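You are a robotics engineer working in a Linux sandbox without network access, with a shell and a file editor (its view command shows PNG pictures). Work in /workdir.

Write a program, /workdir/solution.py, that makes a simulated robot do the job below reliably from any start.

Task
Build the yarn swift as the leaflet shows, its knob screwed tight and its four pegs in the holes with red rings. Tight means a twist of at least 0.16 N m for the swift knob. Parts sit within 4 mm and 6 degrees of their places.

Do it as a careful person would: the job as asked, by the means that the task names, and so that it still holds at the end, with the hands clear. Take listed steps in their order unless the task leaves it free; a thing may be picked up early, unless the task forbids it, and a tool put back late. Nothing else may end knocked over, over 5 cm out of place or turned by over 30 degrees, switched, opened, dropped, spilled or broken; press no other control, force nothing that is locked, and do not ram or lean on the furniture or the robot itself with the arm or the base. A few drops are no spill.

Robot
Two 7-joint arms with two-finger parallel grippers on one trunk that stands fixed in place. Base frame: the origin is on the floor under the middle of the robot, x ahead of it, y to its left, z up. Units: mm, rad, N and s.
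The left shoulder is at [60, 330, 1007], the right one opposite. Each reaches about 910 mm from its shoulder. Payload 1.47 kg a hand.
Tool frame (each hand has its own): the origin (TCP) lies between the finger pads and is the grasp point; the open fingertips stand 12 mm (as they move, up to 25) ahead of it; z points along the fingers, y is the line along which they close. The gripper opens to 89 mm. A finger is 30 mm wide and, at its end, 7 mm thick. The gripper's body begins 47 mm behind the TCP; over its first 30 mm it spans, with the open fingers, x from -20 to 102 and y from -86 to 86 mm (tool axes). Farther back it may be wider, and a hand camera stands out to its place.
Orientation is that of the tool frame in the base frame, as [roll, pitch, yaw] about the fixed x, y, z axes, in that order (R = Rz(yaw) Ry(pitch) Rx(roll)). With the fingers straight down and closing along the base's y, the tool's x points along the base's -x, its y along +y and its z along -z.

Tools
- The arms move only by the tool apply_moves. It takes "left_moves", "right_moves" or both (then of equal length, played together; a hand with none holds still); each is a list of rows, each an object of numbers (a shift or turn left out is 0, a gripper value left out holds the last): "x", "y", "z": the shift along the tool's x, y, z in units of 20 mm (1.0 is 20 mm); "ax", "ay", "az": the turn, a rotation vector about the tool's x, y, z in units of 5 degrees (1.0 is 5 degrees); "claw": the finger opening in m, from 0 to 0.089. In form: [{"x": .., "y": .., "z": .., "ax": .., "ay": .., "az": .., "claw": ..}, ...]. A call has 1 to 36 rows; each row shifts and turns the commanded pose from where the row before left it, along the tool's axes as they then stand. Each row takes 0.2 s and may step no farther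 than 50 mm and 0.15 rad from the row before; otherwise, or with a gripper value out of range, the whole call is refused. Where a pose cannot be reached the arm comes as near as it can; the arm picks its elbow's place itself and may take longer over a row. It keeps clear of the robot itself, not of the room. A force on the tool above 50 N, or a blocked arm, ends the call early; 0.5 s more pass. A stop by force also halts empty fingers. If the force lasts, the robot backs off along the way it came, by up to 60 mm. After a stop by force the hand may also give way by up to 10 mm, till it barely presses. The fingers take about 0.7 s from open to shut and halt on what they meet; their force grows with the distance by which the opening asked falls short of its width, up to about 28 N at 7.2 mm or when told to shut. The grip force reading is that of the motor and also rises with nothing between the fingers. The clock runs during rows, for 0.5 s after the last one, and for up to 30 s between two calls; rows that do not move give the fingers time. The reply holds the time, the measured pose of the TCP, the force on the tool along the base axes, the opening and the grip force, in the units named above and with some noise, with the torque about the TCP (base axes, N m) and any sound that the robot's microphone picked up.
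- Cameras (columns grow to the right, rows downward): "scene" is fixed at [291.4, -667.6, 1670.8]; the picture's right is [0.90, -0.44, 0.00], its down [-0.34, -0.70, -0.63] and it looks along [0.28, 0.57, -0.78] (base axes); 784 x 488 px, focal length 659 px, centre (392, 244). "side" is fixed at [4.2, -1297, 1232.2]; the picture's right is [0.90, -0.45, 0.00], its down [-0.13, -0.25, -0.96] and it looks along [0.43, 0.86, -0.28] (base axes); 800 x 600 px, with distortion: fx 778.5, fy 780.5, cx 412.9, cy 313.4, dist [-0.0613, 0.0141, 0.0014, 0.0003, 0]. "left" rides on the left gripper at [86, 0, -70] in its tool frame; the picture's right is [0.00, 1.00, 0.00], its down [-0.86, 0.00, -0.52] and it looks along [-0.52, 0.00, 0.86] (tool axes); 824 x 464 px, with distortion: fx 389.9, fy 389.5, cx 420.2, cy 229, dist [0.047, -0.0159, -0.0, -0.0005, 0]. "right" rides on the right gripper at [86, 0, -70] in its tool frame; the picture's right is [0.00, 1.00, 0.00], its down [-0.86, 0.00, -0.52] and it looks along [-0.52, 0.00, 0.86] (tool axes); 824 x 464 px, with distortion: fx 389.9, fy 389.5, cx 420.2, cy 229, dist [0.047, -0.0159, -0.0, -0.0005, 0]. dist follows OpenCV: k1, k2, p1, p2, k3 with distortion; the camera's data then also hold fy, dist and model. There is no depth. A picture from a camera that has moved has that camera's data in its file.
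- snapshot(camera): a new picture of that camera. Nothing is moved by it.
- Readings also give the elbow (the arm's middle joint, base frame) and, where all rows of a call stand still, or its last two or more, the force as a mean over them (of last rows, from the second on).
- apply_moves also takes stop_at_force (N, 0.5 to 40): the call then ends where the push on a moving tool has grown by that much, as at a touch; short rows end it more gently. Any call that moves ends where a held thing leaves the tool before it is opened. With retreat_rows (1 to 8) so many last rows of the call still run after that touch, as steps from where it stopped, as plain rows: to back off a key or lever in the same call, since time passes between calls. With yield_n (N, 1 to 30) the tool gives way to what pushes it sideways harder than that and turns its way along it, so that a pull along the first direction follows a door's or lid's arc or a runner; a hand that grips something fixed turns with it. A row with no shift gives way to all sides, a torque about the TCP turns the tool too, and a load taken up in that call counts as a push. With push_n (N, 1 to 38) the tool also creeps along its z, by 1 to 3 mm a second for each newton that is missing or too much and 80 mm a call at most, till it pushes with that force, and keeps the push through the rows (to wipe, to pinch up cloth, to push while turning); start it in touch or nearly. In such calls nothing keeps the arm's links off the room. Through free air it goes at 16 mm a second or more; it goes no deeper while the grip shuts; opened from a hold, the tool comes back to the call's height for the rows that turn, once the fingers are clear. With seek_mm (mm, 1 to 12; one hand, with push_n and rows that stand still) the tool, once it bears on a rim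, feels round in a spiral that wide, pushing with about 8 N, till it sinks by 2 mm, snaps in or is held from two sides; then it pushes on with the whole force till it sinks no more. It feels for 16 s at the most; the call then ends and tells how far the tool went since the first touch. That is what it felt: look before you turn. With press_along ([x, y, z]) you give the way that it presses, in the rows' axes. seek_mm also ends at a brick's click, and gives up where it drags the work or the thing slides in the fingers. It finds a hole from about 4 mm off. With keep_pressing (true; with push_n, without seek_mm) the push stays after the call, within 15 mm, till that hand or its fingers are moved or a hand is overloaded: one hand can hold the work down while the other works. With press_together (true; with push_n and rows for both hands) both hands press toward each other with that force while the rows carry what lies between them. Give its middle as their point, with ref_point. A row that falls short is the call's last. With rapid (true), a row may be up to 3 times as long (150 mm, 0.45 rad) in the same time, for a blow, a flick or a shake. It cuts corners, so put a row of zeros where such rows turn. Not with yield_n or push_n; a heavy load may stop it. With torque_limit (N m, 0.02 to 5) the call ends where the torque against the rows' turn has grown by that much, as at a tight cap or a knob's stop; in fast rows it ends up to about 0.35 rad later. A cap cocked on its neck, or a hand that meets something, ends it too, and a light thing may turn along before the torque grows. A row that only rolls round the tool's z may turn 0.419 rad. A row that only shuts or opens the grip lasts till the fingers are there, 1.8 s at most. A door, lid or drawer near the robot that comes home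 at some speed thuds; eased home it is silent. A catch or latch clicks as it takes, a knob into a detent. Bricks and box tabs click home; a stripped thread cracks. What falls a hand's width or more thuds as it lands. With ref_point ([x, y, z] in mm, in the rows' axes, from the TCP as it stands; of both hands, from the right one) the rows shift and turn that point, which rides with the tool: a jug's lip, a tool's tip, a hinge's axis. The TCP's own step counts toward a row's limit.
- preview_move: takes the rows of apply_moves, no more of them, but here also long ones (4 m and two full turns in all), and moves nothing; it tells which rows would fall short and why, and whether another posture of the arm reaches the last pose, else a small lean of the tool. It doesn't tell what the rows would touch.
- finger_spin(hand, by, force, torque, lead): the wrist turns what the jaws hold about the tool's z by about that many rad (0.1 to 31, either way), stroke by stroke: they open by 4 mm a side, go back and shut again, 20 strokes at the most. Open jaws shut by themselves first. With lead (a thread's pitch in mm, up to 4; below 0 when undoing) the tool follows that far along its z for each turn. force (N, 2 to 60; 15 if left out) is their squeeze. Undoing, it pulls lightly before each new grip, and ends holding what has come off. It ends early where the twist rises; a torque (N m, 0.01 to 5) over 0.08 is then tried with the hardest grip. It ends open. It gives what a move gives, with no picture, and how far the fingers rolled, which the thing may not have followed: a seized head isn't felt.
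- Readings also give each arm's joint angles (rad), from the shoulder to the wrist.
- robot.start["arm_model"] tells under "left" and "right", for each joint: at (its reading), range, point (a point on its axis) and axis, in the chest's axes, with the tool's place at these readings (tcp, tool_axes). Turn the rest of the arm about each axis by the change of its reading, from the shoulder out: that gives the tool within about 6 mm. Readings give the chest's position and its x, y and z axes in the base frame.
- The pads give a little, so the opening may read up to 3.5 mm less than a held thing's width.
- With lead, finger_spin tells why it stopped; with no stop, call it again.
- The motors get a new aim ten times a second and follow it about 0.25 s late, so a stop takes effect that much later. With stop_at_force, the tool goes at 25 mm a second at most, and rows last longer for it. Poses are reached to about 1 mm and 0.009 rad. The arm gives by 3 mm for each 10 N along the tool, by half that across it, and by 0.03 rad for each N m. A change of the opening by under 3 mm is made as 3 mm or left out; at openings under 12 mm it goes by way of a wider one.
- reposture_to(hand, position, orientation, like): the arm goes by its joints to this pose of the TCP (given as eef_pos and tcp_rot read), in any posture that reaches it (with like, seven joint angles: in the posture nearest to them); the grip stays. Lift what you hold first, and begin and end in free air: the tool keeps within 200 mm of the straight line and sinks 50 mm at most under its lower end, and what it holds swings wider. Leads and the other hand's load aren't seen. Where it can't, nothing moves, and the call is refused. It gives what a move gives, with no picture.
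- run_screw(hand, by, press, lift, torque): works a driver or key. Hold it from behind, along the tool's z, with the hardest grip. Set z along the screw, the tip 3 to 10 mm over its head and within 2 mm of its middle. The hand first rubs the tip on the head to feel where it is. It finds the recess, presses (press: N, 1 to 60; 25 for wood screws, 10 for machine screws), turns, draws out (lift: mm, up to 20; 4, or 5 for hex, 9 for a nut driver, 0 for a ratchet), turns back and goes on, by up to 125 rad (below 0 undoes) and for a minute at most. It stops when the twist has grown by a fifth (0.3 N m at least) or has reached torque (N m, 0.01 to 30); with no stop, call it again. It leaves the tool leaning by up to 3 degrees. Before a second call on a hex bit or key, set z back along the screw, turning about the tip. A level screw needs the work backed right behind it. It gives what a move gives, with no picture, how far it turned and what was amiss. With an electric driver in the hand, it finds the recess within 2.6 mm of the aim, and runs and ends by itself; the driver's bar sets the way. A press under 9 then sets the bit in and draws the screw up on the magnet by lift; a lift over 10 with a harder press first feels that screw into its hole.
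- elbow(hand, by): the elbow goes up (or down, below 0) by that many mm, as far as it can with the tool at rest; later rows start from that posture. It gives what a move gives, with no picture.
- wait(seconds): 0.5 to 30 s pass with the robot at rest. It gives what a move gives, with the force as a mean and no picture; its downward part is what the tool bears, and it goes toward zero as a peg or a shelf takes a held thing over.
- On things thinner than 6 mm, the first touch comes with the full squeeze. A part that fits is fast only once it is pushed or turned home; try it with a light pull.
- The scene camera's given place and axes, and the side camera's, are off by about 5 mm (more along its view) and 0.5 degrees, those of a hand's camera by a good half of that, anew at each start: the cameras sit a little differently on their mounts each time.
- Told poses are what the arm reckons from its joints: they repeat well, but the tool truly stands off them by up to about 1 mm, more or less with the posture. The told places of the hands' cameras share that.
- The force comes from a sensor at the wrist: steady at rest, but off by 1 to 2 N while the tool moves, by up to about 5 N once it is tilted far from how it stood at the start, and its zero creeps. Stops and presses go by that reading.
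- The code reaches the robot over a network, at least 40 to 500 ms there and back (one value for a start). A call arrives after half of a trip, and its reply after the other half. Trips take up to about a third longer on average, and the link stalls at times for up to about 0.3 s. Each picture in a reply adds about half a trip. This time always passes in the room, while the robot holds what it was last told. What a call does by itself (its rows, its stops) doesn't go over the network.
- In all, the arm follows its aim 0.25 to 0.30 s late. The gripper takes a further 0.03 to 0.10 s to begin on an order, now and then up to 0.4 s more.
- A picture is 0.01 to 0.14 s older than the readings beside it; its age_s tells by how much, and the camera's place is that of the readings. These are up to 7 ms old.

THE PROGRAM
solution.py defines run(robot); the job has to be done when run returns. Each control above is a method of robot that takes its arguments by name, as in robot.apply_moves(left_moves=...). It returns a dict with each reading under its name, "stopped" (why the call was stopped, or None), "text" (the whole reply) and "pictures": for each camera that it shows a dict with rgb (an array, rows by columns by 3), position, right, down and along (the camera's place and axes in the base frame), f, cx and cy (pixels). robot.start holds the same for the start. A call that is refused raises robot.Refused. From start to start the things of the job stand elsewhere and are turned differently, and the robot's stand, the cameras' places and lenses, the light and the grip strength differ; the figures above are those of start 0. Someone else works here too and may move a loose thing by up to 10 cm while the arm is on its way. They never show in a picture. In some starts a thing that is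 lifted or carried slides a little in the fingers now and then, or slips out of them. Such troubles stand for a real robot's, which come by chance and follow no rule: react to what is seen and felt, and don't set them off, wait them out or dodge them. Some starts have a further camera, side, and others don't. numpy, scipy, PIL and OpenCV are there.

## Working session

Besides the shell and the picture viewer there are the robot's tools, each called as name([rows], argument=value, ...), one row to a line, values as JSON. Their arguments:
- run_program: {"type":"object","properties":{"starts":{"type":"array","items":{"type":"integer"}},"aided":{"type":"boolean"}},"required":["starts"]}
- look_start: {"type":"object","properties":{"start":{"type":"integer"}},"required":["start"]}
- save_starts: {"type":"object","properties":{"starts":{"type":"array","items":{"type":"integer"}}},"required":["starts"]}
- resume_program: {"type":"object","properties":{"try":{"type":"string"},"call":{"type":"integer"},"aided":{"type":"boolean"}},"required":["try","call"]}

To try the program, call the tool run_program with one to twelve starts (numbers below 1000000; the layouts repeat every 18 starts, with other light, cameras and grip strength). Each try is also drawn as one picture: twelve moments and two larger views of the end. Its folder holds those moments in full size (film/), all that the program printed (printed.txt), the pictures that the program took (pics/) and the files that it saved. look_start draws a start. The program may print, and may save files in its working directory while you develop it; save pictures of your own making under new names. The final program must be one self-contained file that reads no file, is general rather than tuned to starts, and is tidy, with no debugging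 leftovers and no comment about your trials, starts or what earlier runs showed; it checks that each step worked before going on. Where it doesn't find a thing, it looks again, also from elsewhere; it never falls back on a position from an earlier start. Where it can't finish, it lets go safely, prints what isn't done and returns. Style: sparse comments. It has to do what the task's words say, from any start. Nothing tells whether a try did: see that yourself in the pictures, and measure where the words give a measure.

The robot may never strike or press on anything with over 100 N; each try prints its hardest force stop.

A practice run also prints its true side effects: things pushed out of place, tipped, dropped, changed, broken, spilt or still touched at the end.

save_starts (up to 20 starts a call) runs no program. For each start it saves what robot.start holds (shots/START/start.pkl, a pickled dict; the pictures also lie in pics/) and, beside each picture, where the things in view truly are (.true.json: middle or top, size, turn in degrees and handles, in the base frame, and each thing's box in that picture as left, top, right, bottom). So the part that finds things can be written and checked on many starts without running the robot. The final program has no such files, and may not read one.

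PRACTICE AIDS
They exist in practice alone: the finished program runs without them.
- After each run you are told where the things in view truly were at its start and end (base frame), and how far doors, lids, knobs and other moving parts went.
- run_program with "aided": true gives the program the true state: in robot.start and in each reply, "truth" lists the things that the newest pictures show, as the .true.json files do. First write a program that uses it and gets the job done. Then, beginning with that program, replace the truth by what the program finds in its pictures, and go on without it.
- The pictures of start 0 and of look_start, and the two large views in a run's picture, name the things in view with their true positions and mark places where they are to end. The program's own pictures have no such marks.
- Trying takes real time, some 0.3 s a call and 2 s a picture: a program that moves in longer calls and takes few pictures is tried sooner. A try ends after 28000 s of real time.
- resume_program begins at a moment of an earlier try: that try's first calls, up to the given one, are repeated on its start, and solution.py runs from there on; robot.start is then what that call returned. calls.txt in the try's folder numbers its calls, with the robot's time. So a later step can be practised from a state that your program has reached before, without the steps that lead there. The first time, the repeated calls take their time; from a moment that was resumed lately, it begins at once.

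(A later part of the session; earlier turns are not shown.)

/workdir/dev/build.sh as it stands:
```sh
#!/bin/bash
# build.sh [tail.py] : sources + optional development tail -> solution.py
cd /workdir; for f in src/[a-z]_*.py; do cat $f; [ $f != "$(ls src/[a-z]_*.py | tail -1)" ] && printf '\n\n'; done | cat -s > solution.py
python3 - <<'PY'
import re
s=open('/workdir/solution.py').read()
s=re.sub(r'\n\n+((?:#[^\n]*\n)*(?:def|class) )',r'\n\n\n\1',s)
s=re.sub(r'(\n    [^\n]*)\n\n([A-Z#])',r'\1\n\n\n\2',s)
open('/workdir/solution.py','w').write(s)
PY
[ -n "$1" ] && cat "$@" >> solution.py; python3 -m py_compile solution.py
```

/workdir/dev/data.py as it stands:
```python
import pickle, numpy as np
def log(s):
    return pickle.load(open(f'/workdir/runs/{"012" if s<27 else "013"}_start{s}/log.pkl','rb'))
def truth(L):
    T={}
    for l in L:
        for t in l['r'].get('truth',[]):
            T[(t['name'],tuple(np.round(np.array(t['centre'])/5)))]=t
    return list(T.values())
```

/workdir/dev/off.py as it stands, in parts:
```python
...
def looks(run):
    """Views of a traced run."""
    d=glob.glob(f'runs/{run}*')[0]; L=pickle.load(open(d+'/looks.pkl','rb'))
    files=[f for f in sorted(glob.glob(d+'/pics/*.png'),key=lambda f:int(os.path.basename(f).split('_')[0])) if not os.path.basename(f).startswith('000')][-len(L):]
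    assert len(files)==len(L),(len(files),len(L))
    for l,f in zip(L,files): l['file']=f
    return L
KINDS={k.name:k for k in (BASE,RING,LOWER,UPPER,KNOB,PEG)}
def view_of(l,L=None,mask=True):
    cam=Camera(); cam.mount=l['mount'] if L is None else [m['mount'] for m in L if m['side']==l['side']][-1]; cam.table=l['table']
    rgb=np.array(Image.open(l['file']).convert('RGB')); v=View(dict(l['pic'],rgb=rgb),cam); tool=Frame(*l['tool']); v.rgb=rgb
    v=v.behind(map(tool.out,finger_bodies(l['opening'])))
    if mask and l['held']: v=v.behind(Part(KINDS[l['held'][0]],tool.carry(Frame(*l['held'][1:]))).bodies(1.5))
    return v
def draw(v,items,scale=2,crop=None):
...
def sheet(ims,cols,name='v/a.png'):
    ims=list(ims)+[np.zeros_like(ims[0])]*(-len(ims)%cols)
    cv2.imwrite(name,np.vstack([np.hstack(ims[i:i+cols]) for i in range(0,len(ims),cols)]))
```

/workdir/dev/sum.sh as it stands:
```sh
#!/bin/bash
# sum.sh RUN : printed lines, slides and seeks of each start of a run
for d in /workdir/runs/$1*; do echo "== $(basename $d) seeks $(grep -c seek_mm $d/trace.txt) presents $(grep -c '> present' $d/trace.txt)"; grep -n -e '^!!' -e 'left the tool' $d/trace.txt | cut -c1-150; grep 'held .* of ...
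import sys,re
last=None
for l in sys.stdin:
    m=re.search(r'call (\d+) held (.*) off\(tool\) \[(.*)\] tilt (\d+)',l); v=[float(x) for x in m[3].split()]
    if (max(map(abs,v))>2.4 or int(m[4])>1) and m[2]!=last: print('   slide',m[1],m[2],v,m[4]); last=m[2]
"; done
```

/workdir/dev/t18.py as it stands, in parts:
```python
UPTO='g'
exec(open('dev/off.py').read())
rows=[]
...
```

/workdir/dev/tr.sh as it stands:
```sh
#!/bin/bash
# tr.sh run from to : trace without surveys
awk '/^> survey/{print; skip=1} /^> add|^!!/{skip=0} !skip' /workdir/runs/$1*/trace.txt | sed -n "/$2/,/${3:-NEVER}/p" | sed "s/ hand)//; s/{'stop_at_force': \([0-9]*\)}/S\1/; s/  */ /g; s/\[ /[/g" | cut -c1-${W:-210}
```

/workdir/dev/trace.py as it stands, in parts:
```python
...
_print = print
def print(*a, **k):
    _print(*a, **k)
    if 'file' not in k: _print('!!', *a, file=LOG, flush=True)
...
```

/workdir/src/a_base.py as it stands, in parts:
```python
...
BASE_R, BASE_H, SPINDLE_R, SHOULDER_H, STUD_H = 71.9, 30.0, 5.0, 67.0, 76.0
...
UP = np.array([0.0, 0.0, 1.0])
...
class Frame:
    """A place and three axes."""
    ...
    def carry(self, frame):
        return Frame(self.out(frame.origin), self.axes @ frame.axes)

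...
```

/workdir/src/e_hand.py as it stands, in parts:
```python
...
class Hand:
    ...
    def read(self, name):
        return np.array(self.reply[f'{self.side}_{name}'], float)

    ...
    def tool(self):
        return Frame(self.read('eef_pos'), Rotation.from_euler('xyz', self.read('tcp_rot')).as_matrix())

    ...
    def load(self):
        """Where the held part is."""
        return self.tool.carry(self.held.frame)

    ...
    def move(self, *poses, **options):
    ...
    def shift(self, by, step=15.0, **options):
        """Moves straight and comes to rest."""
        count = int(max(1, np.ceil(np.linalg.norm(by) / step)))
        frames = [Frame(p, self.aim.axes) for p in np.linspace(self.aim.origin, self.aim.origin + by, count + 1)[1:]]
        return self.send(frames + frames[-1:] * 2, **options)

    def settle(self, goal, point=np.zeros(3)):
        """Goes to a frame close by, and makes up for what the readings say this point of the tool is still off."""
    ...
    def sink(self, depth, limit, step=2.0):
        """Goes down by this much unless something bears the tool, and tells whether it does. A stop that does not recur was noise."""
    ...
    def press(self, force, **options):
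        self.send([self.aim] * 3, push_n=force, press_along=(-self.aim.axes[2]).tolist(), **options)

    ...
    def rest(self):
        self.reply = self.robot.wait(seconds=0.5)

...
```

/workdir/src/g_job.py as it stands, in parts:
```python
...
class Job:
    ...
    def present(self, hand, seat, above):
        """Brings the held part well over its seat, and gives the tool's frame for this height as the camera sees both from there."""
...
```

```bash
cd /workdir; dev/sum.sh 031 | head -70; W=190 dev/tr.sh 031_start55 'add upper' | head -90
```

```text
== 031_start55 seeks 73 presents 38
243:!! Trouble: the upper arm does not go down the spindle.
394:!! Trouble: the upper arm does not go down the spindle.
548:!! Trouble: the upper arm does not go down the spindle.
698:!! Trouble: the upper arm does not go down the spindle.
852:!! Trouble: the upper arm does not go down the spindle.
1003:!! Trouble: the upper arm does not go down the spindle.
   slide 95 lower swift arm [-0.1, 0.3, 55.4] 0
   slide 193 upper swift arm [-70.2, -0.6, 4.2] 26
   slide 203 lower swift arm [0.4, 1.7, 55.9] 0
   slide 300 upper swift arm [-69.8, -0.5, 8.5] 35
   slide 310 lower swift arm [-0.4, 0.1, 55.9] 0
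   slide 410 upper swift arm [-71.0, 0.0, 6.6] 38
   slide 420 lower swift arm [-2.0, 2.2, 55.9] 0
   slide 516 upper swift arm [-71.9, -0.2, 5.4] 39
   slide 526 lower swift arm [-0.9, 1.0, 56.3] 0
   slide 625 upper swift arm [-72.5, 0.1, 3.7] 39
   slide 635 lower swift arm [-0.4, 1.1, 55.9] 0
== 031_start56 seeks 1 presents 8
90:  #72 155s l [495.6 253.2 779.2] F [-0.1  0.   0. ] op 0.0  row 8 (left hand): the held thing left the tool 
91:!! Trouble: the lower arm is not in the fingers.
360:!! The peg is not seen in its seat.
== 031_start57 seeks 1 presents 8
== 031_start58 seeks 0 presents 8
148:!! Trouble: the knob is not in the fingers.
== 031_start59 seeks 1 presents 4
182:!! Trouble: the knob does not come tight.
217:!! Trouble: no knob is seen lying about.
251:!! Trouble: no knob is seen lying about.
285:!! Trouble: no knob is seen lying about.
319:!! Trouble: no knob is seen lying about.
353:!! Trouble: no knob is seen lying about.
== 031_start60 seeks 1 presents 8
   slide 74 lower swift arm [-1.1, -0.1, 7.8] 3
== 031_start61 seeks 2 presents 8
== 031_start62 seeks 1 presents 8
== 031_start63 seeks 2 presents 8
== 031_start64 seeks 1 presents 8
   slide 93 upper swift arm [-2.1, -0.2, 3.6] 2
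== 031_start65 seeks 1 presents 8
   slide 90 upper swift arm [0.5, 0.2, 4.9] 2
== 031_start66 seeks 1 presents 8
> add upper arm (after call 82)
> pick right (after call 82)
 #83 156s l [400.7 479.8 1040.4] F [-0.2 0.6 0.1] op 42.5 
 #84 160s r [502.8 -397. 828.2] F [0.5 -0.4 -1.1] op 42.1 
 pic 19 call 86 j [-2. -0.5 1.8 2.3 0.7 0.9 -0.7]
 fit upper arm 1 [537.1 -396.3 721.6] -179.8 moved [-0. -0.2 0.6] lean 0.0 189/192
 #87 162s r [503.3 -397.1 789. ] F [0.9 -0.5 -0.9] op 42.1 
 #88 163s r [503.8 -396.4 788.7] F [0.6 -0.3 -0.6] op 42.1 
 #89 165s r [502.6 -396.3 788.9] F [0.3 -0.3 -0.7] op 42.1 
 #90 170s r [503.2 -396.2 749.1] F [-0.1 -0.5 -0.5] op 42.1 S6 
 #91 171s r [503.2 -396.2 749.8] F [-0.4 -0.7 1.1] op 28.1 
 #92 173s r [502.8 -396.3 779.1] F [0. -0.2 -1.8] op 28.1 
> present right (after call 92)
 #93 177s r [521. -153.8 849.2] F [0.1 -0.1 -1.8] op 28.1 
 pic 20 call 95 held lower swift arm off(tool) [-0.1 0.3 55.4] tilt 0 j [-1.7 -0.5 2. 2.1 0.6 0.9 -0.9]
 fit upper arm 1 [544.3 -125.4 821.2] 50.1 moved [2.8 0.3 -0.2] lean 0.1 23/85
 fit upper arm 1 [544.3 -125.4 821.1] 50.1 moved [2.8 0.3 3.8] lean 0.2 23/81
 fit upper arm 1 [547.7 -121.3 821.2] 50.1 moved [8.1 0.3 7.8] lean 0.1 22/85
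 fit upper arm 1 [545.4 -124.6 819.1] 48.6 moved [4.2 -0. 9.8] lean 8.5 20/76
 in hand [0. -0. 0.] [0. -0. -0.]
 fit lower arm 1 [542.5 -128.3 767.2] 140.3 moved [0.8 0.2 0.3] lean 0.0 210/218
 #96 180s r [520. -153.5 829.7] F [0.3 -0.2 -2. ] op 28.1 
 #97 182s r [520.9 -154. 829.2] F [0.2 -0.3 -1.4] op 28.1 
 #98 184s r [521. -154.7 825.8] F [-0.2 -0.6 -0.8] op 28.1 {'stop_at_force': 2.5} row 5 (right: FORCE 
 #99 185s r [521. -154.7 825.8] F [-0.3 -0.7 -0.5] op 28.1 {'stop_at_force': 2.5} row 3 (right: FORCE 
 #100 202s r [520.1 -155.8 824.8] F [0.1 -0.8 1.2] op 28.1 {'push_n': 3, 'seek_mm': 2} the right tool went since the first touch: [-0.7, -1.3, -1.0]
 #101 203s r [519.5 -155.4 824.7] F [-0.2 -0.8 -0.2] op 28.1 {'stop_at_force': 2.5} row 2 (right: FORCE 
 #102 204s r [519.3 -155.1 824.9] F [-0.5 -0.4 -0.1] op 28.1 {'stop_at_force': 2.5} row 3 (right: FORCE 
 #103 221s r [521.3 -156.3 824.3] F [-0.7 -0.8 1.1] op 28.1 {'push_n': 3, 'seek_mm': 2} the right tool went since the first touch: [1.9, -0.9, -0.5]
 #104 222s r [521.2 -156.2 824.3] F [-0.8 -0.5 -0.5] op 28.1 {'stop_at_force': 2.5} row 2 (right: FORCE 
 #105 223s r [521.3 -156.2 824.3] F [-0.3 -0.4 -0.5] op 28.1 {'stop_at_force': 2.5} row 3 (right: FORCE 
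 #106 225s r [521. -156. 834.8] F [-0.3 -0.6 -2.1] op 28.1 
> present right (after call 106)
 #107 227s r [521. -154. 849.9] F [0. 0.1 -1.9] op 28.1 
 pic 21 call 109 held lower swift arm off(tool) [1. -0.8 55.6] tilt 0 j [-1.7 -0.6 1.9 2.1 0.6 1. -0.9]
 fit upper arm 1 [544.6 -126.9 822.9] 49.0 moved [2.7 0.2 1.3] lean 1.4 19/83
 fit upper arm 1 [548.2 -122.9 823.1] 49.0 moved [8.1 0.2 5.6] lean 1.5 24/86
 fit upper arm 1 [548.2 -122.9 823.1] 49.0 moved [8. 0.2 9.6] lean 1.5 24/86
 fit upper arm 1 [548.2 -122.9 823.1] 49.0 moved [8. 0.2 13.5] lean 1.5 26/87
 in hand [0. -0. 0.] [0. 0. -0.]
 fit lower arm 1 [542.6 -128.3 767.3] 140.3 moved [-0. -0.1 0.4] lean 0.0 209/217
 #110 229s r [521.3 -154.5 829.9] F [0.1 -0.4 -2.1] op 28.1 
 #111 230s r [520.5 -153.5 830. ] F [0.1 -0.4 -1.8] op 28.1 
 #112 232s r [520.5 -154.7 830.4] F [0.1 -0.2 -1.8] op 28.1 
 #113 234s r [521. -154.7 824.6] F [0.1 -0.5 -0.4] op 28.1 {'stop_at_force': 2.5} row 7 (right: FORCE 
 #114 235s r [520.8 -154.6 824.6] F [-0.2 -0.6 0. ] op 28.1 {'stop_at_force': 2.5} row 2 (right: FORCE 
 #115 252s r [522. -156.9 824.1] F [-0.3 -0.8 1.1] op 28.1 {'push_n': 3, 'seek_mm': 2} the right tool went since the first touch: [1.0, -2.1, -0.3]
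 #116 253s r [521.8 -156.6 824.2] F [-1. -0.3 0.3] op 28.1 {'stop_at_force': 2.5} row 2 (right: FORCE 
 #117 254s r [521.5 -156.6 824.1] F [-0.4 -0.4 -0.7] op 28.1 {'stop_at_force': 2.5} row 3 (right: FORCE 
 #118 271s r [520. -158.6 823.6] F [-0.2 -0.7 1.1] op 28.1 {'push_n': 3, 'seek_mm': 2} the right tool went since the first touch: [-1.4, -2.1, -0.5]
 #119 272s r [519.7 -158.2 823.6] F [-0.1 -0.8 0.2] op 28.1 {'stop_at_force': 2.5} row 2 (right: FORCE 
 #120 273s r [519.5 -158.1 823.7] F [-0.4 -0.7 0. ] op 28.1 {'stop_at_force': 2.5} row 3 (right: FORCE 
 #121 275s r [519.7 -157.6 835.3] F [0. -0.1 -1.8] op 28.1 
> present right (after call 121)
 #122 277s r [521.3 -153.4 850.8] F [0.4 -0.5 -1.5] op 28.1 
 pic 22 call 124 held lower swift arm off(tool) [-0.1 0.6 55.9] tilt 0 j [-1.7 -0.6 1.9 2.1 0.7 1. -1. ]
 fit upper arm 1 [544.2 -125.5 824. ] 50.3 moved [2.5 0.2 2.1] lean 2.7 23/83
 fit upper arm 1 [547.6 -121.3 824.2] 50.3 moved [7.9 0.2 6.3] lean 2.8 25/87
 fit upper arm 1 [547.6 -121.3 824.2] 50.3 moved [7.9 0.2 10.3] lean 2.8 25/87
 fit upper arm 1 [547.6 -121.3 824.2] 50.3 moved [7.9 0.2 14.3] lean 2.8 24/85
 in hand [-0. 0. 0.] [0. -0. 0.]
 fit lower arm 1 [542.6 -128.3 767.4] 140.3 moved [-0.1 0. 0.5] lean 0.0 212/219
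 #125 279s r [521. -153.8 830. ] F [0.4 -0.3 -2.3] op 28.1 
 #126 281s r [521.1 -153.3 823.7] F [0. -0.2 -0.5] op 28.1 {'stop_at_force': 2.5} row 8 (right: FORCE 
 #127 282s r [521.1 -153.3 823.7] F [-0.2 -0.3 -0.5] op 28.1 {'stop_at_force': 2.5} row 3 (right: FORCE 
 #128 300s r [520.2 -155.1 823.5] F [-0.3 -0.5 1.3] op 28.1 {'push_n': 3, 'seek_mm': 2} the right tool went since the first touch: [-0.7, -2.1, -0.3]
 #129 301s r [519.1 -154.7 823. ] F [-0.4 -0.7 -0.4] op 28.1 {'stop_at_force': 2.5} row 2 (right: FORCE 
 #130 302s r [520.1 -154.5 823. ] F [-0.1 -0.4 -0.5] op 28.1 {'stop_at_force': 2.5} row 3 (right: FORCE 
 #131 319s r [518.9 -157.1 822.9] F [-0.3 -0.7 1.4] op 28.1 {'push_n': 3, 'seek_mm': 2} the right tool went since the first touch: [-0.9, -2.5, -0.3]
 #132 320s r [518.4 -156.8 822.6] F [0.1 -0.4 -0.2] op 28.1 {'stop_at_force': 2.5} row 3 (right: FORCE 
 #133 321s r [518.5 -156.7 822.6] F [0.7 -0.3 -0.3] op 28.1 {'stop_at_force': 2.5} row 2 (right: FORCE 
 #134 323s r [519.3 -155.8 834.9] F [0.4 0.1 -1.9] op 28.1 
> present right (after call 134)
 #135 325s r [521.4 -153.8 850.1] F [0.2 0. -1.7] op 28.1 
 pic 23 call 137 held lower swift arm off(tool) [-0.2 -0.3 55.7] tilt 0 j [-1.7 -0.6 1.9 2.1 0.7 1. -1. ]
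 fit upper arm 1 [545.3 -125.7 824.5] 49.5 moved [3.1 -0.1 2.8] lean 4.1 21/83
 fit upper arm 1 [548.7 -121.7 824.8] 49.5 moved [8.4 -0.1 7.1] lean 4.1 25/89
 fit upper arm 1 [548.7 -121.7 824.8] 49.5 moved [8.4 -0.1 11.1] lean 4.1 25/89
 fit upper arm 1 [548.7 -121.7 824.8] 49.5 moved [8.5 -0.1 15.1] lean 4.1 24/90
 in hand [-0. 0. -0.] [-0. 0. 0.]
 fit lower arm 1 [542.9 -128.2 766.9] 140.3 moved [-0.1 -0.3 0.1] lean 0.0 210/218
 #138 327s r [521.6 -153.3 829.8] F [0.5 0.1 -2. ] op 28.1 
 #139 329s r [520.9 -153. 830. ] F [0.4 -0. -1.9] op 28.1 
 #140 330s r [521. -154.4 829.6] F [0.2 -0.3 -1.5] op 28.1 
 #141 332s r [521.2 -154.5 822.7] F [0.2 -0.2 -0.6] op 28.1 {'stop_at_force': 2.5} row 8 (right: FORCE 
 #142 333s r [521.2 -154.6 822.7] F [-0.3 -0.3 -0.3] op 28.1 {'stop_at_force': 2.5} row 3 (right: FORCE 
 #143 350s r [520.6 -154.3 822.5] F [-0.3 -0.7 1.4] op 28.1 {'push_n': 3, 'seek_mm': 2} the right tool went since the first touch: [-0.7, 0.4, 0.0]
 #144 351s r [520.7 -154.7 822.4] F [-0.3 -0.7 0.2] op 28.1 {'stop_at_force': 2.5} row 2 (right: FORCE 
 #145 353s r [520.9 -154.6 822.6] F [-0.2 -0.3 0. ] op 28.1 {'stop_at_force': 2.5} row 3 (right: FORCE 
 #146 370s r [521.6 -155.6 822.2] F [-0.1 -0.6 1.3] op 28.1 {'push_n': 3, 'seek_mm': 2} the right tool went since the first touch: [0.6, -1.0, -0.2]
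```

```bash
cd /workdir; W=250 dev/tr.sh 031_start59 'add knob' 'Trouble' | head -70
```

```text
> add knob (after call 104)
> pick right (after call 104)
 #105 212s r [369.6 -18.5 828.2] F [-0.3 0.1 -0.4] op 42.5 
 pic 22 call 107 j [-0.4 0.3 1.2 2.3 -0.5 0.7 1. ]
 fit knob 1 [369.3 -18.4 720.6] -0.0 moved [-0.5 0.1 0. ] lean 0.0 66/104
 #108 215s r [369.2 -18.4 787.4] F [0.1 -0. -0.5] op 42.5 
 #109 220s r [369. -18.2 747.9] F [0.1 -0.1 -0.3] op 42.5 S6 
 #110 221s r [369. -18.3 747.9] F [0. -0.1 -0.2] op 31.1 
 #111 223s r [369.3 -17.9 777.8] F [-0.3 -0.3 -0.3] op 31.1 
> present right (after call 111)
 #112 226s r [589.8 -54.1 851.4] F [0.1 -0.6 -0.3] op 31.1 
 pic 23 call 114 held swift knob off(tool) [-1. -0.3 1.1] tilt 0 j [-0.2 0.8 0.9 1.6 -0.7 1.1 0.4]
 fit knob 1 [589. -53.6 822.5] 27.4 moved [-0.8 0.7 -1.7] lean 0.2 62/65
 fit knob 1 [588.8 -53.7 822.2] 27.4 moved [-1. 0.7 2.1] lean 0.2 65/68
 fit knob 1 [588.4 -53.9 821.7] 27.4 moved [-1.5 0.7 5.6] lean 0.1 57/68
 fit knob 1 [593.9 -53.5 814.3] 27.4 moved [3.6 -1.5 2.2] lean 0.9 13/66
 in hand [-1. 0.7 -1.9] [0. -0.1 -0. ]
 fit lower arm 1 [592.1 -52.3 765.9] -54.5 moved [0.3 2.4 -0.7] lean 0.0 231/305
 #115 228s r [593.4 -52.7 833.1] F [0.2 -0.1 -0.5] op 31.1 
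 #116 230s r [593.6 -53. 824.2] F [0.1 0.1 0.1] op 31.1 S4 row 7 (right: FORCE 
 #117 232s r [593.6 -53. 824.2] F [0. -0.2 0.1] op 31.1 S4 row 3 (right: FORCE 
 #118 252s r [587.7 -42.3 834.2] F [-0.8 1.7 1.4] op 14.0 {'by': 6.283185307179586, 'force': 15, 'torque': 0.25, 'lead': 1} the grip shut on nothing fingers rolled: 3.142 | strokes: 2
 #119 253s r [589.8 -46.7 834.6] F [-3.2 6. -0.1] op 14.0 
 #120 273s r [594.5 -47.9 833.9] F [0. -0.1 -0.3] op 0.0 {'by': 6.283185307179586, 'force': 15, 'torque': 0.25, 'lead': 1} the grip shut on nothing fingers rolled: 3.142 | strokes: 2
 #121 274s r [592.9 -52.2 833.5] F [-0.5 -0.1 -0.3] op 0.0 
 #122 276s r [592.9 -52.3 833.5] F [-0.3 -0.3 -0.3] op 0.0 {'by': 6.283185307179586, 'force': 15, 'torque': 0.25, 'lead': 1} the jaws are shut, and hold nothing fingers rolled: 0.0 | strokes: 0
 #123 277s r [593.2 -53.1 833.6] F [-0.1 -0.4 -0.2] op 0.0 
 #124 279s r [593.3 -53.1 833.6] F [-0.2 -0. -0.3] op 0.0 {'by': 6.283185307179586, 'force': 15, 'torque': 0.25, 'lead': 1} the jaws are shut, and hold nothing fingers rolled: 0.0 | strokes: 0
 #125 280s r [592.8 -52.5 833.8] F [-0.1 -0.5 -0.1] op 0.0 
 #126 282s r [592.6 -52.6 833.7] F [-0.1 -0.5 -0.2] op 0.0 {'by': 6.283185307179586, 'force': 15, 'torque': 0.25, 'lead': 1} the jaws are shut, and hold nothing fingers rolled: 0.0 | strokes: 0
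 #127 283s r [592.6 -52.6 833.7] F [0. -0.5 -0.2] op 0.0 
 #128 285s r [592.6 -52.6 833.7] F [-0.1 -0.5 -0.2] op 0.0 {'by': 6.283185307179586, 'force': 15, 'torque': 0.25, 'lead': 1} the jaws are shut, and hold nothing fingers rolled: 0.0 | strokes: 0
 #129 286s r [593.7 -51.9 833.6] F [0. -0.3 -0.2] op 0.0 
 #130 288s r [593.7 -51.8 833.6] F [-0.2 -0.3 -0. ] op 0.0 {'by': 6.283185307179586, 'force': 15, 'torque': 0.25, 'lead': 1} the jaws are shut, and hold nothing fingers rolled: 0.0 | strokes: 0
 #131 289s r [593.1 -53.2 833.8] F [0.1 -0.3 -0.5] op 0.0 
 #132 291s r [593.1 -53.4 833.7] F [0.1 -0.3 -0.5] op 0.0 {'by': 6.283185307179586, 'force': 15, 'torque': 0.25, 'lead': 1} the jaws are shut, and hold nothing fingers rolled: 0.0 | strokes: 0
 #133 292s r [593.5 -52.1 833.6] F [0. -0.2 -0.2] op 0.0 
 #134 294s r [593.6 -52. 833.6] F [-0.1 -0.2 -0.2] op 0.0 {'by': 6.283185307179586, 'force': 15, 'torque': 0.25, 'lead': 1} the jaws are shut, and hold nothing fingers rolled: 0.0 | strokes: 0
 #135 295s r [592.5 -52.4 833.7] F [0.1 -0.3 -0.2] op 0.0 
 #136 297s r [592.5 -52.5 833.8] F [0. -0.3 -0.4] op 0.0 {'by': 6.283185307179586, 'force': 15, 'torque': 0.25, 'lead': 1} the jaws are shut, and hold nothing fingers rolled: 0.0 | strokes: 0
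 #137 298s r [594.3 -53.2 834.1] F [-0.3 -0.4 -0.4] op 0.0 
!! Trouble: the knob does not come tight.
> add knob (after call 158)
!! Trouble: no knob is seen lying about.
> add knob (after call 178)
!! Trouble: no knob is seen lying about.
> add knob (after call 198)
!! Trouble: no knob is seen lying about.
> add knob (after call 218)
!! Trouble: no knob is seen lying about.
> add knob (after call 238)
!! Trouble: no knob is seen lying about.
```

```bash
cd /workdir; cat > dev/pics.py <<'EOF'
import sys
UPTO='g'
exec(open('dev/off.py').read())
ims=[]
for a in sys.argv[1:]:
    run,ns=a.split(':'); L=looks(run)
    for n in map(int,ns.split(',')):
        l=L[n-1]; v=view_of(l,mask=False); tool=Frame(*l['tool'])
        items=[(KINDS[l['held'][0]].shape,tool.carry(Frame(*l['held'][1:])))] if l['held'] else []
        im=draw(v,items,1); cv2.putText(im,f'{run} {n}',(5,20),0,0.6,(255,255,255),2); ims.append(im)
        print(run,n,[(t['name'],np.round(t['centre'],1).tolist(),t['tilt']) for t in l['truth'] if any(k in t['name'] for k in ('arm','knob','base'))])
sheet(ims,2)
EOF
python3 dev/pics.py 031_start55:19,20 031_start59:23,21
```

```text
031_start55 19 [('swift base', [543.0, -128.0, 758.0], 0), ('lower swift arm', [543.0, -128.0, 776.0], 0), ('upper swift arm', [538.0, -397.0, 730.0], 0), ('swift knob', [361.0, -319.0, 729.0], 0)]
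031_start55 20 [('swift base', [543.0, -128.0, 758.0], 0), ('lower swift arm', [543.0, -128.0, 776.0], 0), ('upper swift arm', [498.0, -181.0, 830.0], 0), ('swift knob', [361.0, -319.0, 729.0], 0)]
031_start59 23 [('swift base', [591.0, -53.0, 758.0], 0), ('lower swift arm', [592.0, -53.0, 776.0], 0), ('upper swift arm', [592.0, -53.0, 776.0], 0), ('swift knob', [589.0, -54.0, 832.0], 0)]
031_start59 21 [('swift base', [591.0, -53.0, 758.0], 0), ('lower swift arm', [592.0, -53.0, 776.0], 0), ('upper swift arm', [592.0, -53.0, 776.0], 0), ('swift knob', [368.0, -19.0, 729.0], 0)]
```

View /workdir/v/a.png

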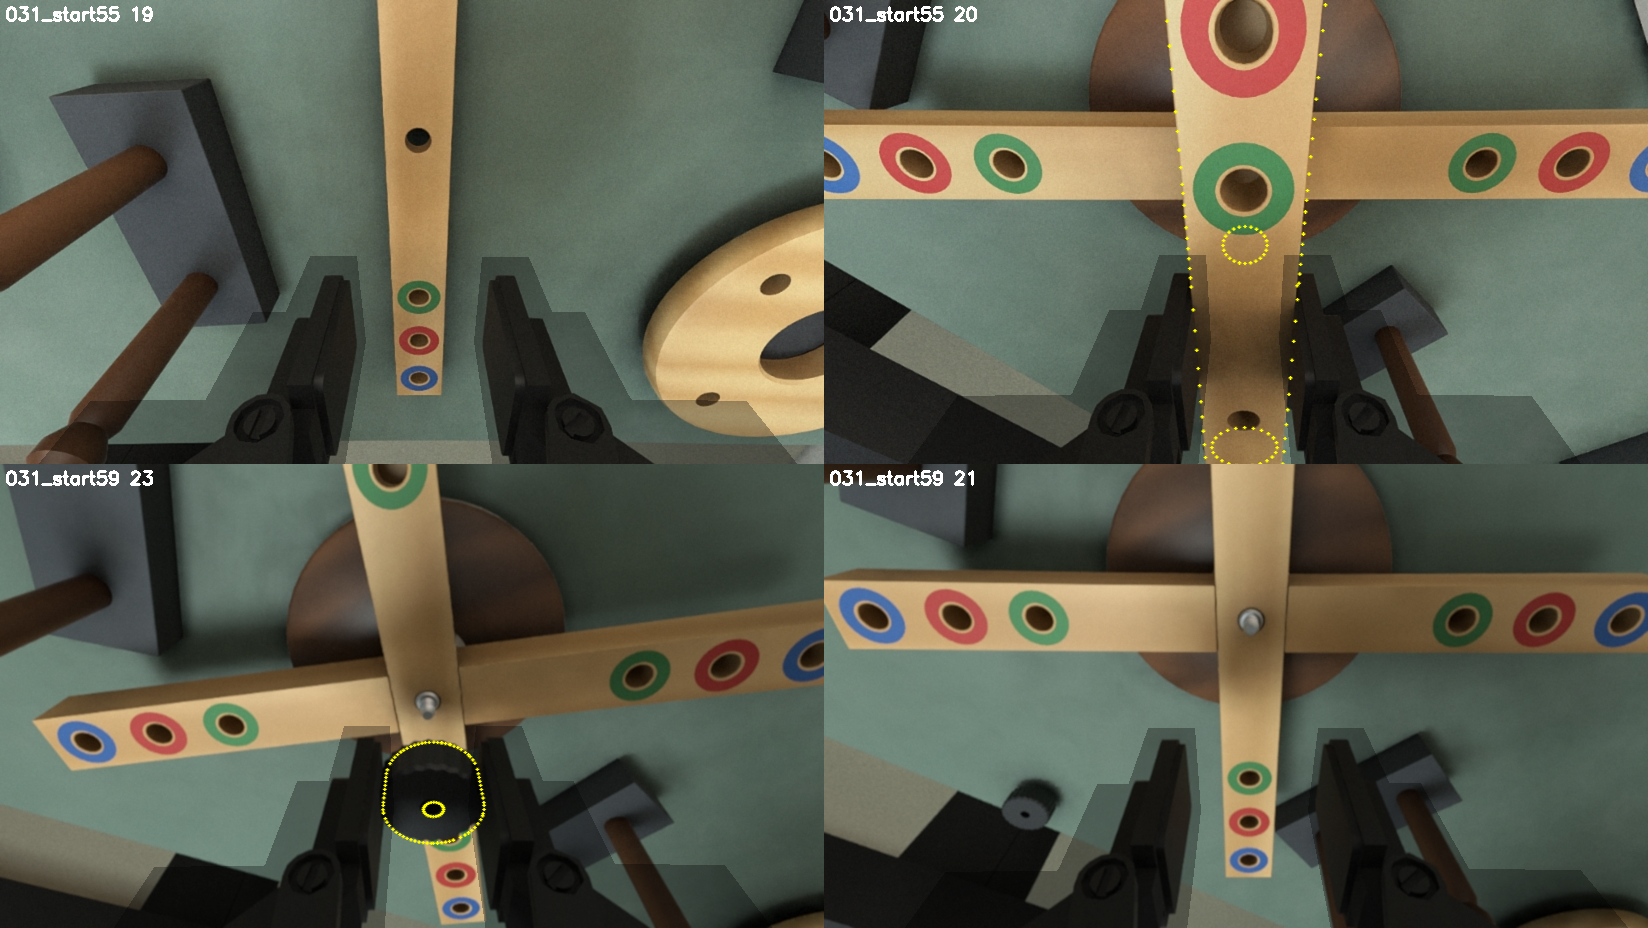

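```bash
cd /workdir; for d in runs/02[78]_* runs/031_*; do echo -n "$(basename $d) "; awk '/^> add knob/{on=1} /^> add peg/{on=0} on' $d/trace.txt | python3 -c "
import sys,re
t=sys.stdin.read(); t=t[t.rfind('> present'):]
m=re.search(r'held swift knob off\(tool\) \[(.*?)\]',t); h=re.search(r'in hand \[(.*?)\]',t)
z=re.findall(r'\[ *[\d.]+ +[-\d.]+ +([\d.]+) *\] F.*(stop_at_force|seek_mm)',t)
r=re.findall(r'fingers rolled: ([\d.]+)',t); e=re.findall(r'\[ *[\d.]+ +[-\d.]+ +([\d.]+) *\] F.*lead',t)
print(m and m[1].split(), h and h[1].split(), [(a,b[1]) for a,b in z], '%.2f'%(sum(map(float,r))/6.283), e[-1:] )"; done; echo; cat runs/02[78]_*/trace.txt runs/031_*/trace.txt | awk '/^> present/{on=1;best=0} on&&/^    fit/{split($NF,a,"/"); s=a[1]/(a[2]+15); if(s>best)best=s; k=$2} /in hand/{if(on)printf "%s %.2f\n",k,best; on=0}' | sort | awk '{v[$1]=v[$1]" "$2} END{for(k in v)print k,substr(v[k],1,330)}'
```

```text
027_start40 ['0.5', '0.3', '0.6'] ['0.8', '0.9', '0.4'] [('822.2', 't'), ('822.2', 't')] 5.86 ['816.']
027_start41 ['0.2', '0.', '0.6'] ['-0.1', '-0.7', '0.1'] [('821.3', 't'), ('821.3', 't')] 5.86 ['816.']
027_start42 ['-0.5', '0.2', '0.9'] ['0.1', '-0.1', '-0.2'] [('821.3', 't'), ('821.3', 't')] 5.94 ['818.']
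028_start43 ['1.1', '-0.4', '0.5'] ['-1.5', '0.6', '-3.2'] [('819.5', 't'), ('819.5', 't')] 5.88 ['813.7']
028_start44 ['0.6', '0.1', '0.7'] ['-0.1', '-0.4', '0.1'] [('821.7', 't'), ('821.7', 't')] 5.94 ['818.4']
028_start45 ['-1.', '0.', '0.3'] ['0.7', '0.2', '-0.1'] [('819.7', 't'), ('819.7', 't')] 5.97 ['812.8']
028_start46 ['-0.1', '0.', '1.3'] ['0.5', '-0.4', '-0.2'] [('821.1', 't'), ('821.1', 't')] 5.97 ['819.5']
028_start47 ['0.4', '0.3', '1.'] ['0.5', '0.4', '-0.'] [('821.6', 't'), ('821.6', 't')] 5.86 ['816.3']
028_start48 ['0.5', '-0.6', '0.4'] ['1.1', '-0.2', '1.'] [('824.9', 't'), ('822.1', 't'), ('822.1', 't')] 5.86 ['816.6']
028_start49 ['0.4', '0.4', '1.1'] ['0.2', '-0.5', '1.'] [('824.5', 't'), ('822.3', 't'), ('822.3', 't')] 6.00 ['817.4']
028_start50 ['-0.', '0.3', '0.8'] ['0.', '-0.', '0.'] [('821.6', 't'), ('821.6', 't')] 5.85 ['815.1']
028_start51 ['-1.2', '-0.7', '0.7'] ['0.4', '-0.3', '0.2'] [('821.4', 't'), ('821.4', 't')] 5.87 ['816.7']
028_start52 ['1.8', '1.2', '0.4'] ['0.5', '0.2', '0.9'] [('821.8', 't'), ('821.8', 't')] 6.00 ['820.7']
028_start53 ['-0.6', '0.2', '1.1'] ['-0.2', '-0.7', '-0.6'] [('821.7', 't'), ('821.7', 't')] 5.92 ['817.8']
028_start54 ['0.3', '-0.2', '0.7'] ['0.3', '0.1', '-0.3'] [('821.1', 't'), ('821.1', 't')] 5.97 ['816.7']
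031_start55 None None [] 0.00 []
031_start56 ['-0.4', '0.4', '0.8'] ['0.2', '-0.3', '0.2'] [('823.3', 't'), ('823.3', 't')] 5.83 ['817.2']
031_start57 ['0.1', '0.3', '1.2'] ['1.2', '-0.3', '0.'] [('821.6', 't'), ('821.6', 't')] 6.00 ['817.']
031_start58 ['-1.2', '0.2', '0.4'] ['0.5', '0.7', '0.9'] [('822.9', 't'), ('822.9', 't')] 6.00 ['818.9']
031_start59 ['-1.', '-0.3', '1.1'] ['-1.', '0.7', '-1.9'] [('824.2', 't'), ('824.2', 't')] 1.00 ['833.8']
031_start60 ['0.2', '-0.3', '0.3'] ['0.9', '-0.1', '0.4'] [('822.', 't'), ('822.', 't')] 5.94 ['817.7']
031_start61 ['0.1', '0.3', '0.9'] ['-0.1', '-0.2', '-0.1'] [('821.4', 't'), ('821.4', 't')] 5.86 ['817.2']
031_start62 ['0.', '-0.1', '0.7'] ['0.1', '-0.4', '0.1'] [('822.1', 't'), ('822.1', 't')] 5.87 ['817.']
031_start63 ['0.8', '0.3', '0.8'] ['0.5', '-0.9', '-0.'] [('820.7', 't'), ('820.7', 't')] 5.97 ['814.9']
031_start64 ['-0.3', '-1.6', '0.2'] ['0.4', '-0.1', '0.8'] [('820.1', 't'), ('820.1', 't')] 6.00 ['816.1']
031_start65 ['0.1', '-0.1', '1.1'] ['0.7', '-0.5', '-0.1'] [('821.9', 't'), ('821.7', 't')] 6.00 ['816.2']
031_start66 ['-1.5', '0.9', '-0.1'] ['-0.1', '0.7', '-0.3'] [('821.4', 't'), ('821.4', 't')] 5.86 ['814.2']

lower  0.47 0.49 0.50 0.55 0.56 0.62 0.62 0.62 0.62 0.64 0.67 0.68 0.69 0.72 0.72 0.72 0.74 0.74 0.75 0.75 0.75 0.75 0.76 0.76 0.77 0.78 0.79
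upper  0.08 0.09 0.09 0.09 0.10 0.10 0.10 0.10 0.11 0.11 0.11 0.11 0.11 0.12 0.12 0.13 0.13 0.14 0.15 0.15 0.16 0.16 0.17 0.20 0.20 0.21 0.22 0.24 0.24 0.25 0.25 0.25 0.26 0.26 0.28 0.29 0.43 0.48 0.57 0.57 0.57 0.57 0.57 0.60 0.60 0.60 0.60 0.60 0.61 0.61 0.62 0.62 0.62 0.63 0.64 0.65 0.66 0.67 0.71 0.75 0.76 0.82
bearing  0.57 0.64 0.67 0.70 0.70 0.71 0.71 0.71 0.73 0.73 0.73 0.74 0.74 0.74 0.74 0.75 0.75 0.75 0.75 0.76 0.76 0.76 0.77 0.78 0.79 0.79 0.81
knob  0.73 0.74 0.74 0.77 0.77 0.77 0.78 0.78 0.79 0.79 0.79 0.79 0.80 0.80 0.80 0.80 0.80 0.80 0.80 0.80 0.81 0.81 0.81 0.81 0.81 0.82
peg  0.28 0.29 0.29 0.29 0.30 0.30 0.32 0.33 0.37 0.37 0.38 0.38 0.38 0.39 0.39 0.40 0.40 0.41 0.41 0.41 0.41 0.42 0.42 0.43 0.43 0.44 0.44 0.44 0.45 0.45 0.45 0.46 0.46 0.46 0.46 0.47 0.47 0.47 0.48 0.48 0.48 0.49 0.49 0.49 0.50 0.50 0.50 0.50 0.50 0.51 0.51 0.51 0.51 0.51 0.52 0.52 0.52 0.52 0.52 0.52 0.52 0.53 0.53 0.53 0.54 0.54
```

```bash
cd /workdir; cat dev/xlib.py | head -30; cat > dev/x9.py <<'EOF'


def screw(self, hand, seat):
    def say(tag): _print(tag, hand.tool.origin, 'knob z %.1f' % (hand.load.origin[2] - self.bench.z), 'F', hand.force, 't %.0f' % hand.reply['t'], hand.reply['stopped'], [l for l in hand.reply['text'].split('\n') if not l.startswith(('left_', 'right_', 'chest', 't:', 'stopped')) and l.strip()])
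    for off, seek in ((3.0, 0), (1.8, 1), (4.5, 1), (0, 1), (0, 0)):
        goal = self.present(hand, seat, STUD_H + 8 - seat.origin[2])
        hand.settle(Frame(goal.origin + [off, 0, 0], goal.axes), hand.held.frame.origin)
        hand.sink(16, 4); say(f'--- off {off} sunk')
        if seek:
            hand.press(6, seek_mm=3); say('seek')
        pose = hand.pose
        if not seek:
            for turn in (45, 90):
                hand.move(pose - [0, 0, 0, turn, 0], push_n=4); say(f'turned {turn}')
                hand.shift(UP * 4, 1, stop_at_force=6); hand.rest(); say('pulled')
                hand.sink(8, 3); say('back')
            if off: hand.move(pose)
        else:
            for d in (1, -1):
                hand.shift(np.array([0, 3.0 * d, 0]), 0.7, stop_at_force=2.5); say('side')
        if off or seek: hand.shift(UP * 12, 3); say('up')
    raise SystemExit
Job.screw = screw
_run = run
def run(robot):
    try: _run(robot)
    except SystemExit: pass
EOF
dev/build.sh dev/trace.py dev/x9.py
```

```text
import pickle
np.set_printoptions(suppress=True, precision=2, linewidth=200)
def show(h, tag):
    t = h.tool
    print(tag, 'tcp', t.origin, 'd', t.origin - h.aim.origin, 'rot', Rotation.from_matrix(t.axes @ h.aim.axes.T).as_rotvec(degrees=True), 'F', h.read('contact_force'), 'op', h.opening, (h.reply['stopped'] or '')[:150])
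def truth(h, *names):
    for t in h.robot.snapshot(camera='scene').get('truth', []):
        if any(n in t['name'] for n in names): print('   T', t['name'], t['centre'], t['yaw'], t['tilt'])
MOUNT0 = np.array([1.9727708721876882, 3.8021758679834656, 4.586380889217752, 0.08182664692436953, -0.09060096173023252, 0.21001899733113566])
def draw(view, shape, frame, name):
    im = np.dstack([np.clip(128 + 90 * view.light + k * 60 * view.warm + g * 90 * view.green, 0, 255) for k, g in ((-1, 0), (0, 1), (1, 0))]).astype(np.uint8)
    im = cv2.resize(im, None, fx=3, fy=3, interpolation=cv2.INTER_CUBIC)
    for _, p, _, _ in shape(frame.into(view.place)):
        for uv in view.project(frame.out(p)): cv2.circle(im, tuple(np.round((uv * 3 + 1) * 8).astype(int)), 10, (0, 255, 255), -1, cv2.LINE_AA, 3)
    cv2.imwrite(name, im)
def lean(f): return np.degrees(f.axes[:2, 2])
```

run_program(starts=[59], aided=true)

```text
start 59: the program ran to its end; ended at 364 s after 182 calls; force stops 0; side effects: swift knob is still touched; picture: runs/032_start59/film.png
truly, at the start (base frame, mm): swift base middle [591.0, -53.0, 758.0], turned 142.0 degrees; bearing ring middle [428.0, 73.0, 728.0], turned -85.0 degrees; lower swift arm middle [568.0, 186.0, 730.0], turned 175.0 degrees; upper swift arm middle [615.0, -317.0, 730.0], turned 5.0 degrees; swift peg middle [551.0, 97.0, 783.0], turned -76.0 degrees; swift peg middle [613.0, 112.0, 783.0], turned -76.0 degrees; swift peg middle [480.0, -203.0, 783.0], turned -107.0 degrees; swift peg middle [541.0, -222.0, 783.0], turned -107.0 degrees; swift knob middle [368.0, -19.0, 729.0], turned 114.0 degrees; peg block middle [511.0, -213.0, 732.0], turned -107.0 degrees; braiding stand leg middle [630.0,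 -471.0, 821.0], turned -90.0 degrees; braiding stand leg middle [690.0, -471.0, 821.0], turned -90.0 degrees; peg block middle [582.0, 104.0, 732.0], turned -76.0 degrees; braiding stand leg middle [630.0, -539.0, 821.0], turned -90.0 degrees; braiding stand leg middle [690.0, -539.0, 821.0], turned -90.0 degrees; leg block middle [660.0, -505.0, 733.0], turned -90.0 degrees
truly, at the end (base frame, mm): swift base middle [588.0, -53.0, 758.0], turned 142.0 degrees; bearing ring middle [588.0, -53.0, 758.0], turned -85.0 degrees; lower swift arm middle [588.0, -53.0, 776.0], turned 126.0 degrees; upper swift arm middle [588.0, -54.0, 776.0], turned 36.0 degrees; swift peg middle [551.0, 97.0, 783.0], turned -76.0 degrees; swift peg middle [613.0, 112.0, 783.0], turned -76.0 degrees; swift peg middle [480.0, -203.0, 783.0], turned -107.0 degrees; swift peg middle [541.0, -222.0, 783.0], turned -107.0 degrees; swift knob middle [588.0, -53.0, 802.0], turned 44.0 degrees; peg block middle [582.0, 104.0, 732.0], turned -76.0 degrees; peg block middle [511.0, -213.0, 732.0], turned -107.0 degrees; leaflet middle [866.0, -22.0, 853.0], turned -92.0 degrees; braiding stand leg middle [630.0, -471.0, 821.0], turned -90.0 degrees; braiding stand leg middle [690.0, -471.0, 821.0], turned -90.0 degrees
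 the commanded pose now lies on the row's line, as far along as the tool got ["right joints allow a turn about the tool's z of: [3.491, -3.665]"]
seek [589.8 -52.1 821. ] knob z 71.5 F [-0.4 -1.8  5.4] t 338 stopped in row 3 (right hand): it sank and bears again, or is held from two sides; the commanded pose is now the measured one ["right joints allow a turn about the tool's z of: [3.491, -3.665]", 'the right tool went since the first touch: [-3.4, 0.5, -2.9]']
side [589.8 -52.1 821. ] knob z 71.5 F [-0.2 -0.8 -0.3] t 340 stopped in row 3 (right hand): the force on the tool changed by as much as was asked; the commanded pose now lies on the row's line, as far along as the tool got ["right joints allow a turn about the tool's z of: [3.491, -3.665]"]
side [589.8 -52.1 821. ] knob z 71.5 F [-0.4  0.2 -0.4] t 341 stopped in row 5 (right hand): the force on the tool changed by as much as was asked; the commanded pose now lies on the row's line, as far along as the tool got ["right joints allow a turn about the tool's z of: [3.491, -3.665]"]
up [590.  -51.8 833. ] knob z 83.5 F [-0.1 -0.5 -0.4] t 343 None ["right joints allow a turn about the tool's z of: [2.967, -3.665]"]
--- off 0 sunk [588.7 -53.7 823.4] knob z 74.2 F [-0.8 -0.9  0.2] t 350 stopped in row 3 (right hand): the force on the tool changed by as much as was asked; the commanded pose now lies on the row's line, as far along as the tool got ["right joints allow a turn about the tool's z of: [3.491, -3.665]"]
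turned 45 [588.3 -55.4 820.9] knob z 71.7 F [-5.3 -4.7  4. ] t 352 None ["right joints allow a turn about the tool's z of: [2.793, -4.363]"]
pulled [588.4 -55.3 820.9] knob z 71.7 F [-2.7 -3.  -3. ] t 355 None []
back [588.4 -55.3 820.9] knob z 71.7 F [-3.3 -2.6  1.4] t 357 stopped in row 2 (right hand): the force on the tool changed by as much as was asked; the commanded pose now lies on the row's line, as far along as the tool got ["right joints allow a turn about the tool's z of: [2.793, -4.363]"]
turned 90 [588.8 -55.  820.7] knob z 71.5 F [-4.  -5.2  1.2] t 359 None ["right joints allow a turn about the tool's z of: [1.92, -5.236]"]
pulled [588.8 -54.9 820.8] knob z 71.6 F [-0.9 -3.6 -4.3] t 362 None []
back [588.8 -54.9 820.7] knob z 71.5 F [-2.2 -3.8  1.3] t 364 stopped in row 2 (right hand): the force on the tool changed by as much as was asked; the commanded pose now lies on the row's line, as far along as the tool got ["right joints allow a turn about the tool's z of: [1.92, -5.236]"]
```

```bash
cd /workdir; cut -c1-260 runs/032*/printed.txt | head -24
```

```text
--- off 3.0 sunk [596.5 -50.9 823.9] knob z 74.6 F [-0.2 -0.4  0.4] t 244 stopped in row 4 (right hand): the force on the tool changed by as much as was asked; the commanded pose now lies on the row's line, as far along as the tool got ["right joints allow a t
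turned 45 [597.6 -52.5 823.9] knob z 74.6 F [ 1.4 -1.5  3.7] t 246 None ["right joints allow a turn about the tool's z of: [2.793, -4.363]"]
pulled [596.  -51.7 825.5] knob z 76.2 F [-0.4 -0.1 -0.3] t 249 None []
back [596.1 -51.6 824.2] knob z 74.9 F [-0.2 -0.1  0. ] t 252 stopped in row 3 (right hand): the force on the tool changed by as much as was asked; the commanded pose now lies on the row's line, as far along as the tool got ["right joints allow a turn about th
turned 90 [596.2 -51.7 824.2] knob z 74.9 F [ 1.6 -1.9  3.6] t 253 None ["right joints allow a turn about the tool's z of: [1.92, -5.236]"]
pulled [594.6 -50.4 825.1] knob z 75.8 F [-0.3 -0.3 -0.6] t 256 None []
back [594.5 -50.5 824.3] knob z 75.0 F [-0.1 -0.2  0. ] t 259 stopped in row 3 (right hand): the force on the tool changed by as much as was asked; the commanded pose now lies on the row's line, as far along as the tool got ["right joints allow a turn about th
up [594.9 -50.6 836.5] knob z 87.3 F [-0.2 -0.2 -0.5] t 264 None ["right joints allow a turn about the tool's z of: [2.967, -3.665]"]
--- off 1.8 sunk [595.3 -51.2 823.8] knob z 74.2 F [-0.1 -0.3  0.3] t 274 stopped in row 4 (right hand): the force on the tool changed by as much as was asked; the commanded pose now lies on the row's line, as far along as the tool got ["right joints allow a t
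seek [591.3 -52.2 820.9] knob z 71.3 F [ 0.3 -1.   5.5] t 287 stopped in row 3 (right hand): it sank and bears again, or is held from two sides; the commanded pose is now the measured one ["right joints allow a turn about the tool's z of: [3.491, -3.665]", 'th
side [591.3 -52.2 820.9] knob z 71.3 F [ 0.1 -0.7  0.1] t 288 stopped in row 3 (right hand): the force on the tool changed by as much as was asked; the commanded pose now lies on the row's line, as far along as the tool got ["right joints allow a turn about th
side [591.3 -52.2 820.9] knob z 71.3 F [ 0.   0.3 -0.5] t 290 stopped in row 5 (right hand): the force on the tool changed by as much as was asked; the commanded pose now lies on the row's line, as far along as the tool got ["right joints allow a turn about th
up [591.4 -52.6 832.5] knob z 82.9 F [-0.2 -0.5 -0.4] t 292 None ["right joints allow a turn about the tool's z of: [2.967, -3.665]"]
--- off 4.5 sunk [595.9 -52.8 824.1] knob z 74.7 F [-0.4 -0.3  0.1] t 299 stopped in row 3 (right hand): the force on the tool changed by as much as was asked; the commanded pose now lies on the row's line, as far along as the tool got ["right joints allow a t
seek [602.6 -57.7 818.7] knob z 69.3 F [-0.1 -1.6  5.4] t 316 None ["right joints allow a turn about the tool's z of: [3.491, -3.491]", 'the right tool went since the first touch: [6.5, -4.9, -5.3]']
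side [602.8 -57.6 818.8] knob z 69.4 F [-0.4 -0.1  0.5] t 318 stopped in row 6 (right hand): the force on the tool changed by as much as was asked; the commanded pose now lies on the row's line, as far along as the tool got ["right joints allow a turn about th
side [603.1 -60.  818.9] knob z 69.5 F [-0.8  0.7 -0.5] t 320 None ["right joints allow a turn about the tool's z of: [3.491, -3.491]"]
up [603.4 -60.8 830.8] knob z 81.4 F [-0.3 -0.5 -0.5] t 322 None ["right joints allow a turn about the tool's z of: [3.142, -3.491]"]
--- off 0 sunk [593.2 -52.7 824. ] knob z 74.5 F [-0.2 -0.3 -0.3] t 329 stopped in row 3 (right hand): the force on the tool changed by as much as was asked; the commanded pose now lies on the row's line, as far along as the tool got ["right joints allow a tur
seek [589.8 -52.1 821. ] knob z 71.5 F [-0.4 -1.8  5.4] t 338 stopped in row 3 (right hand): it sank and bears again, or is held from two sides; the commanded pose is now the measured one ["right joints allow a turn about the tool's z of: [3.491, -3.665]", 'th
side [589.8 -52.1 821. ] knob z 71.5 F [-0.2 -0.8 -0.3] t 340 stopped in row 3 (right hand): the force on the tool changed by as much as was asked; the commanded pose now lies on the row's line, as far along as the tool got ["right joints allow a turn about th
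side [589.8 -52.1 821. ] knob z 71.5 F [-0.4  0.2 -0.4] t 341 stopped in row 5 (right hand): the force on the tool changed by as much as was asked; the commanded pose now lies on the row's line, as far along as the tool got ["right joints allow a turn about th
up [590.  -51.8 833. ] knob z 83.5 F [-0.1 -0.5 -0.4] t 343 None ["right joints allow a turn about the tool's z of: [2.967, -3.665]"]
--- off 0 sunk [588.7 -53.7 823.4] knob z 74.2 F [-0.8 -0.9  0.2] t 350 stopped in row 3 (right hand): the force on the tool changed by as much as was asked; the commanded pose now lies on the row's line, as far along as the tool got ["right joints allow a tur
```

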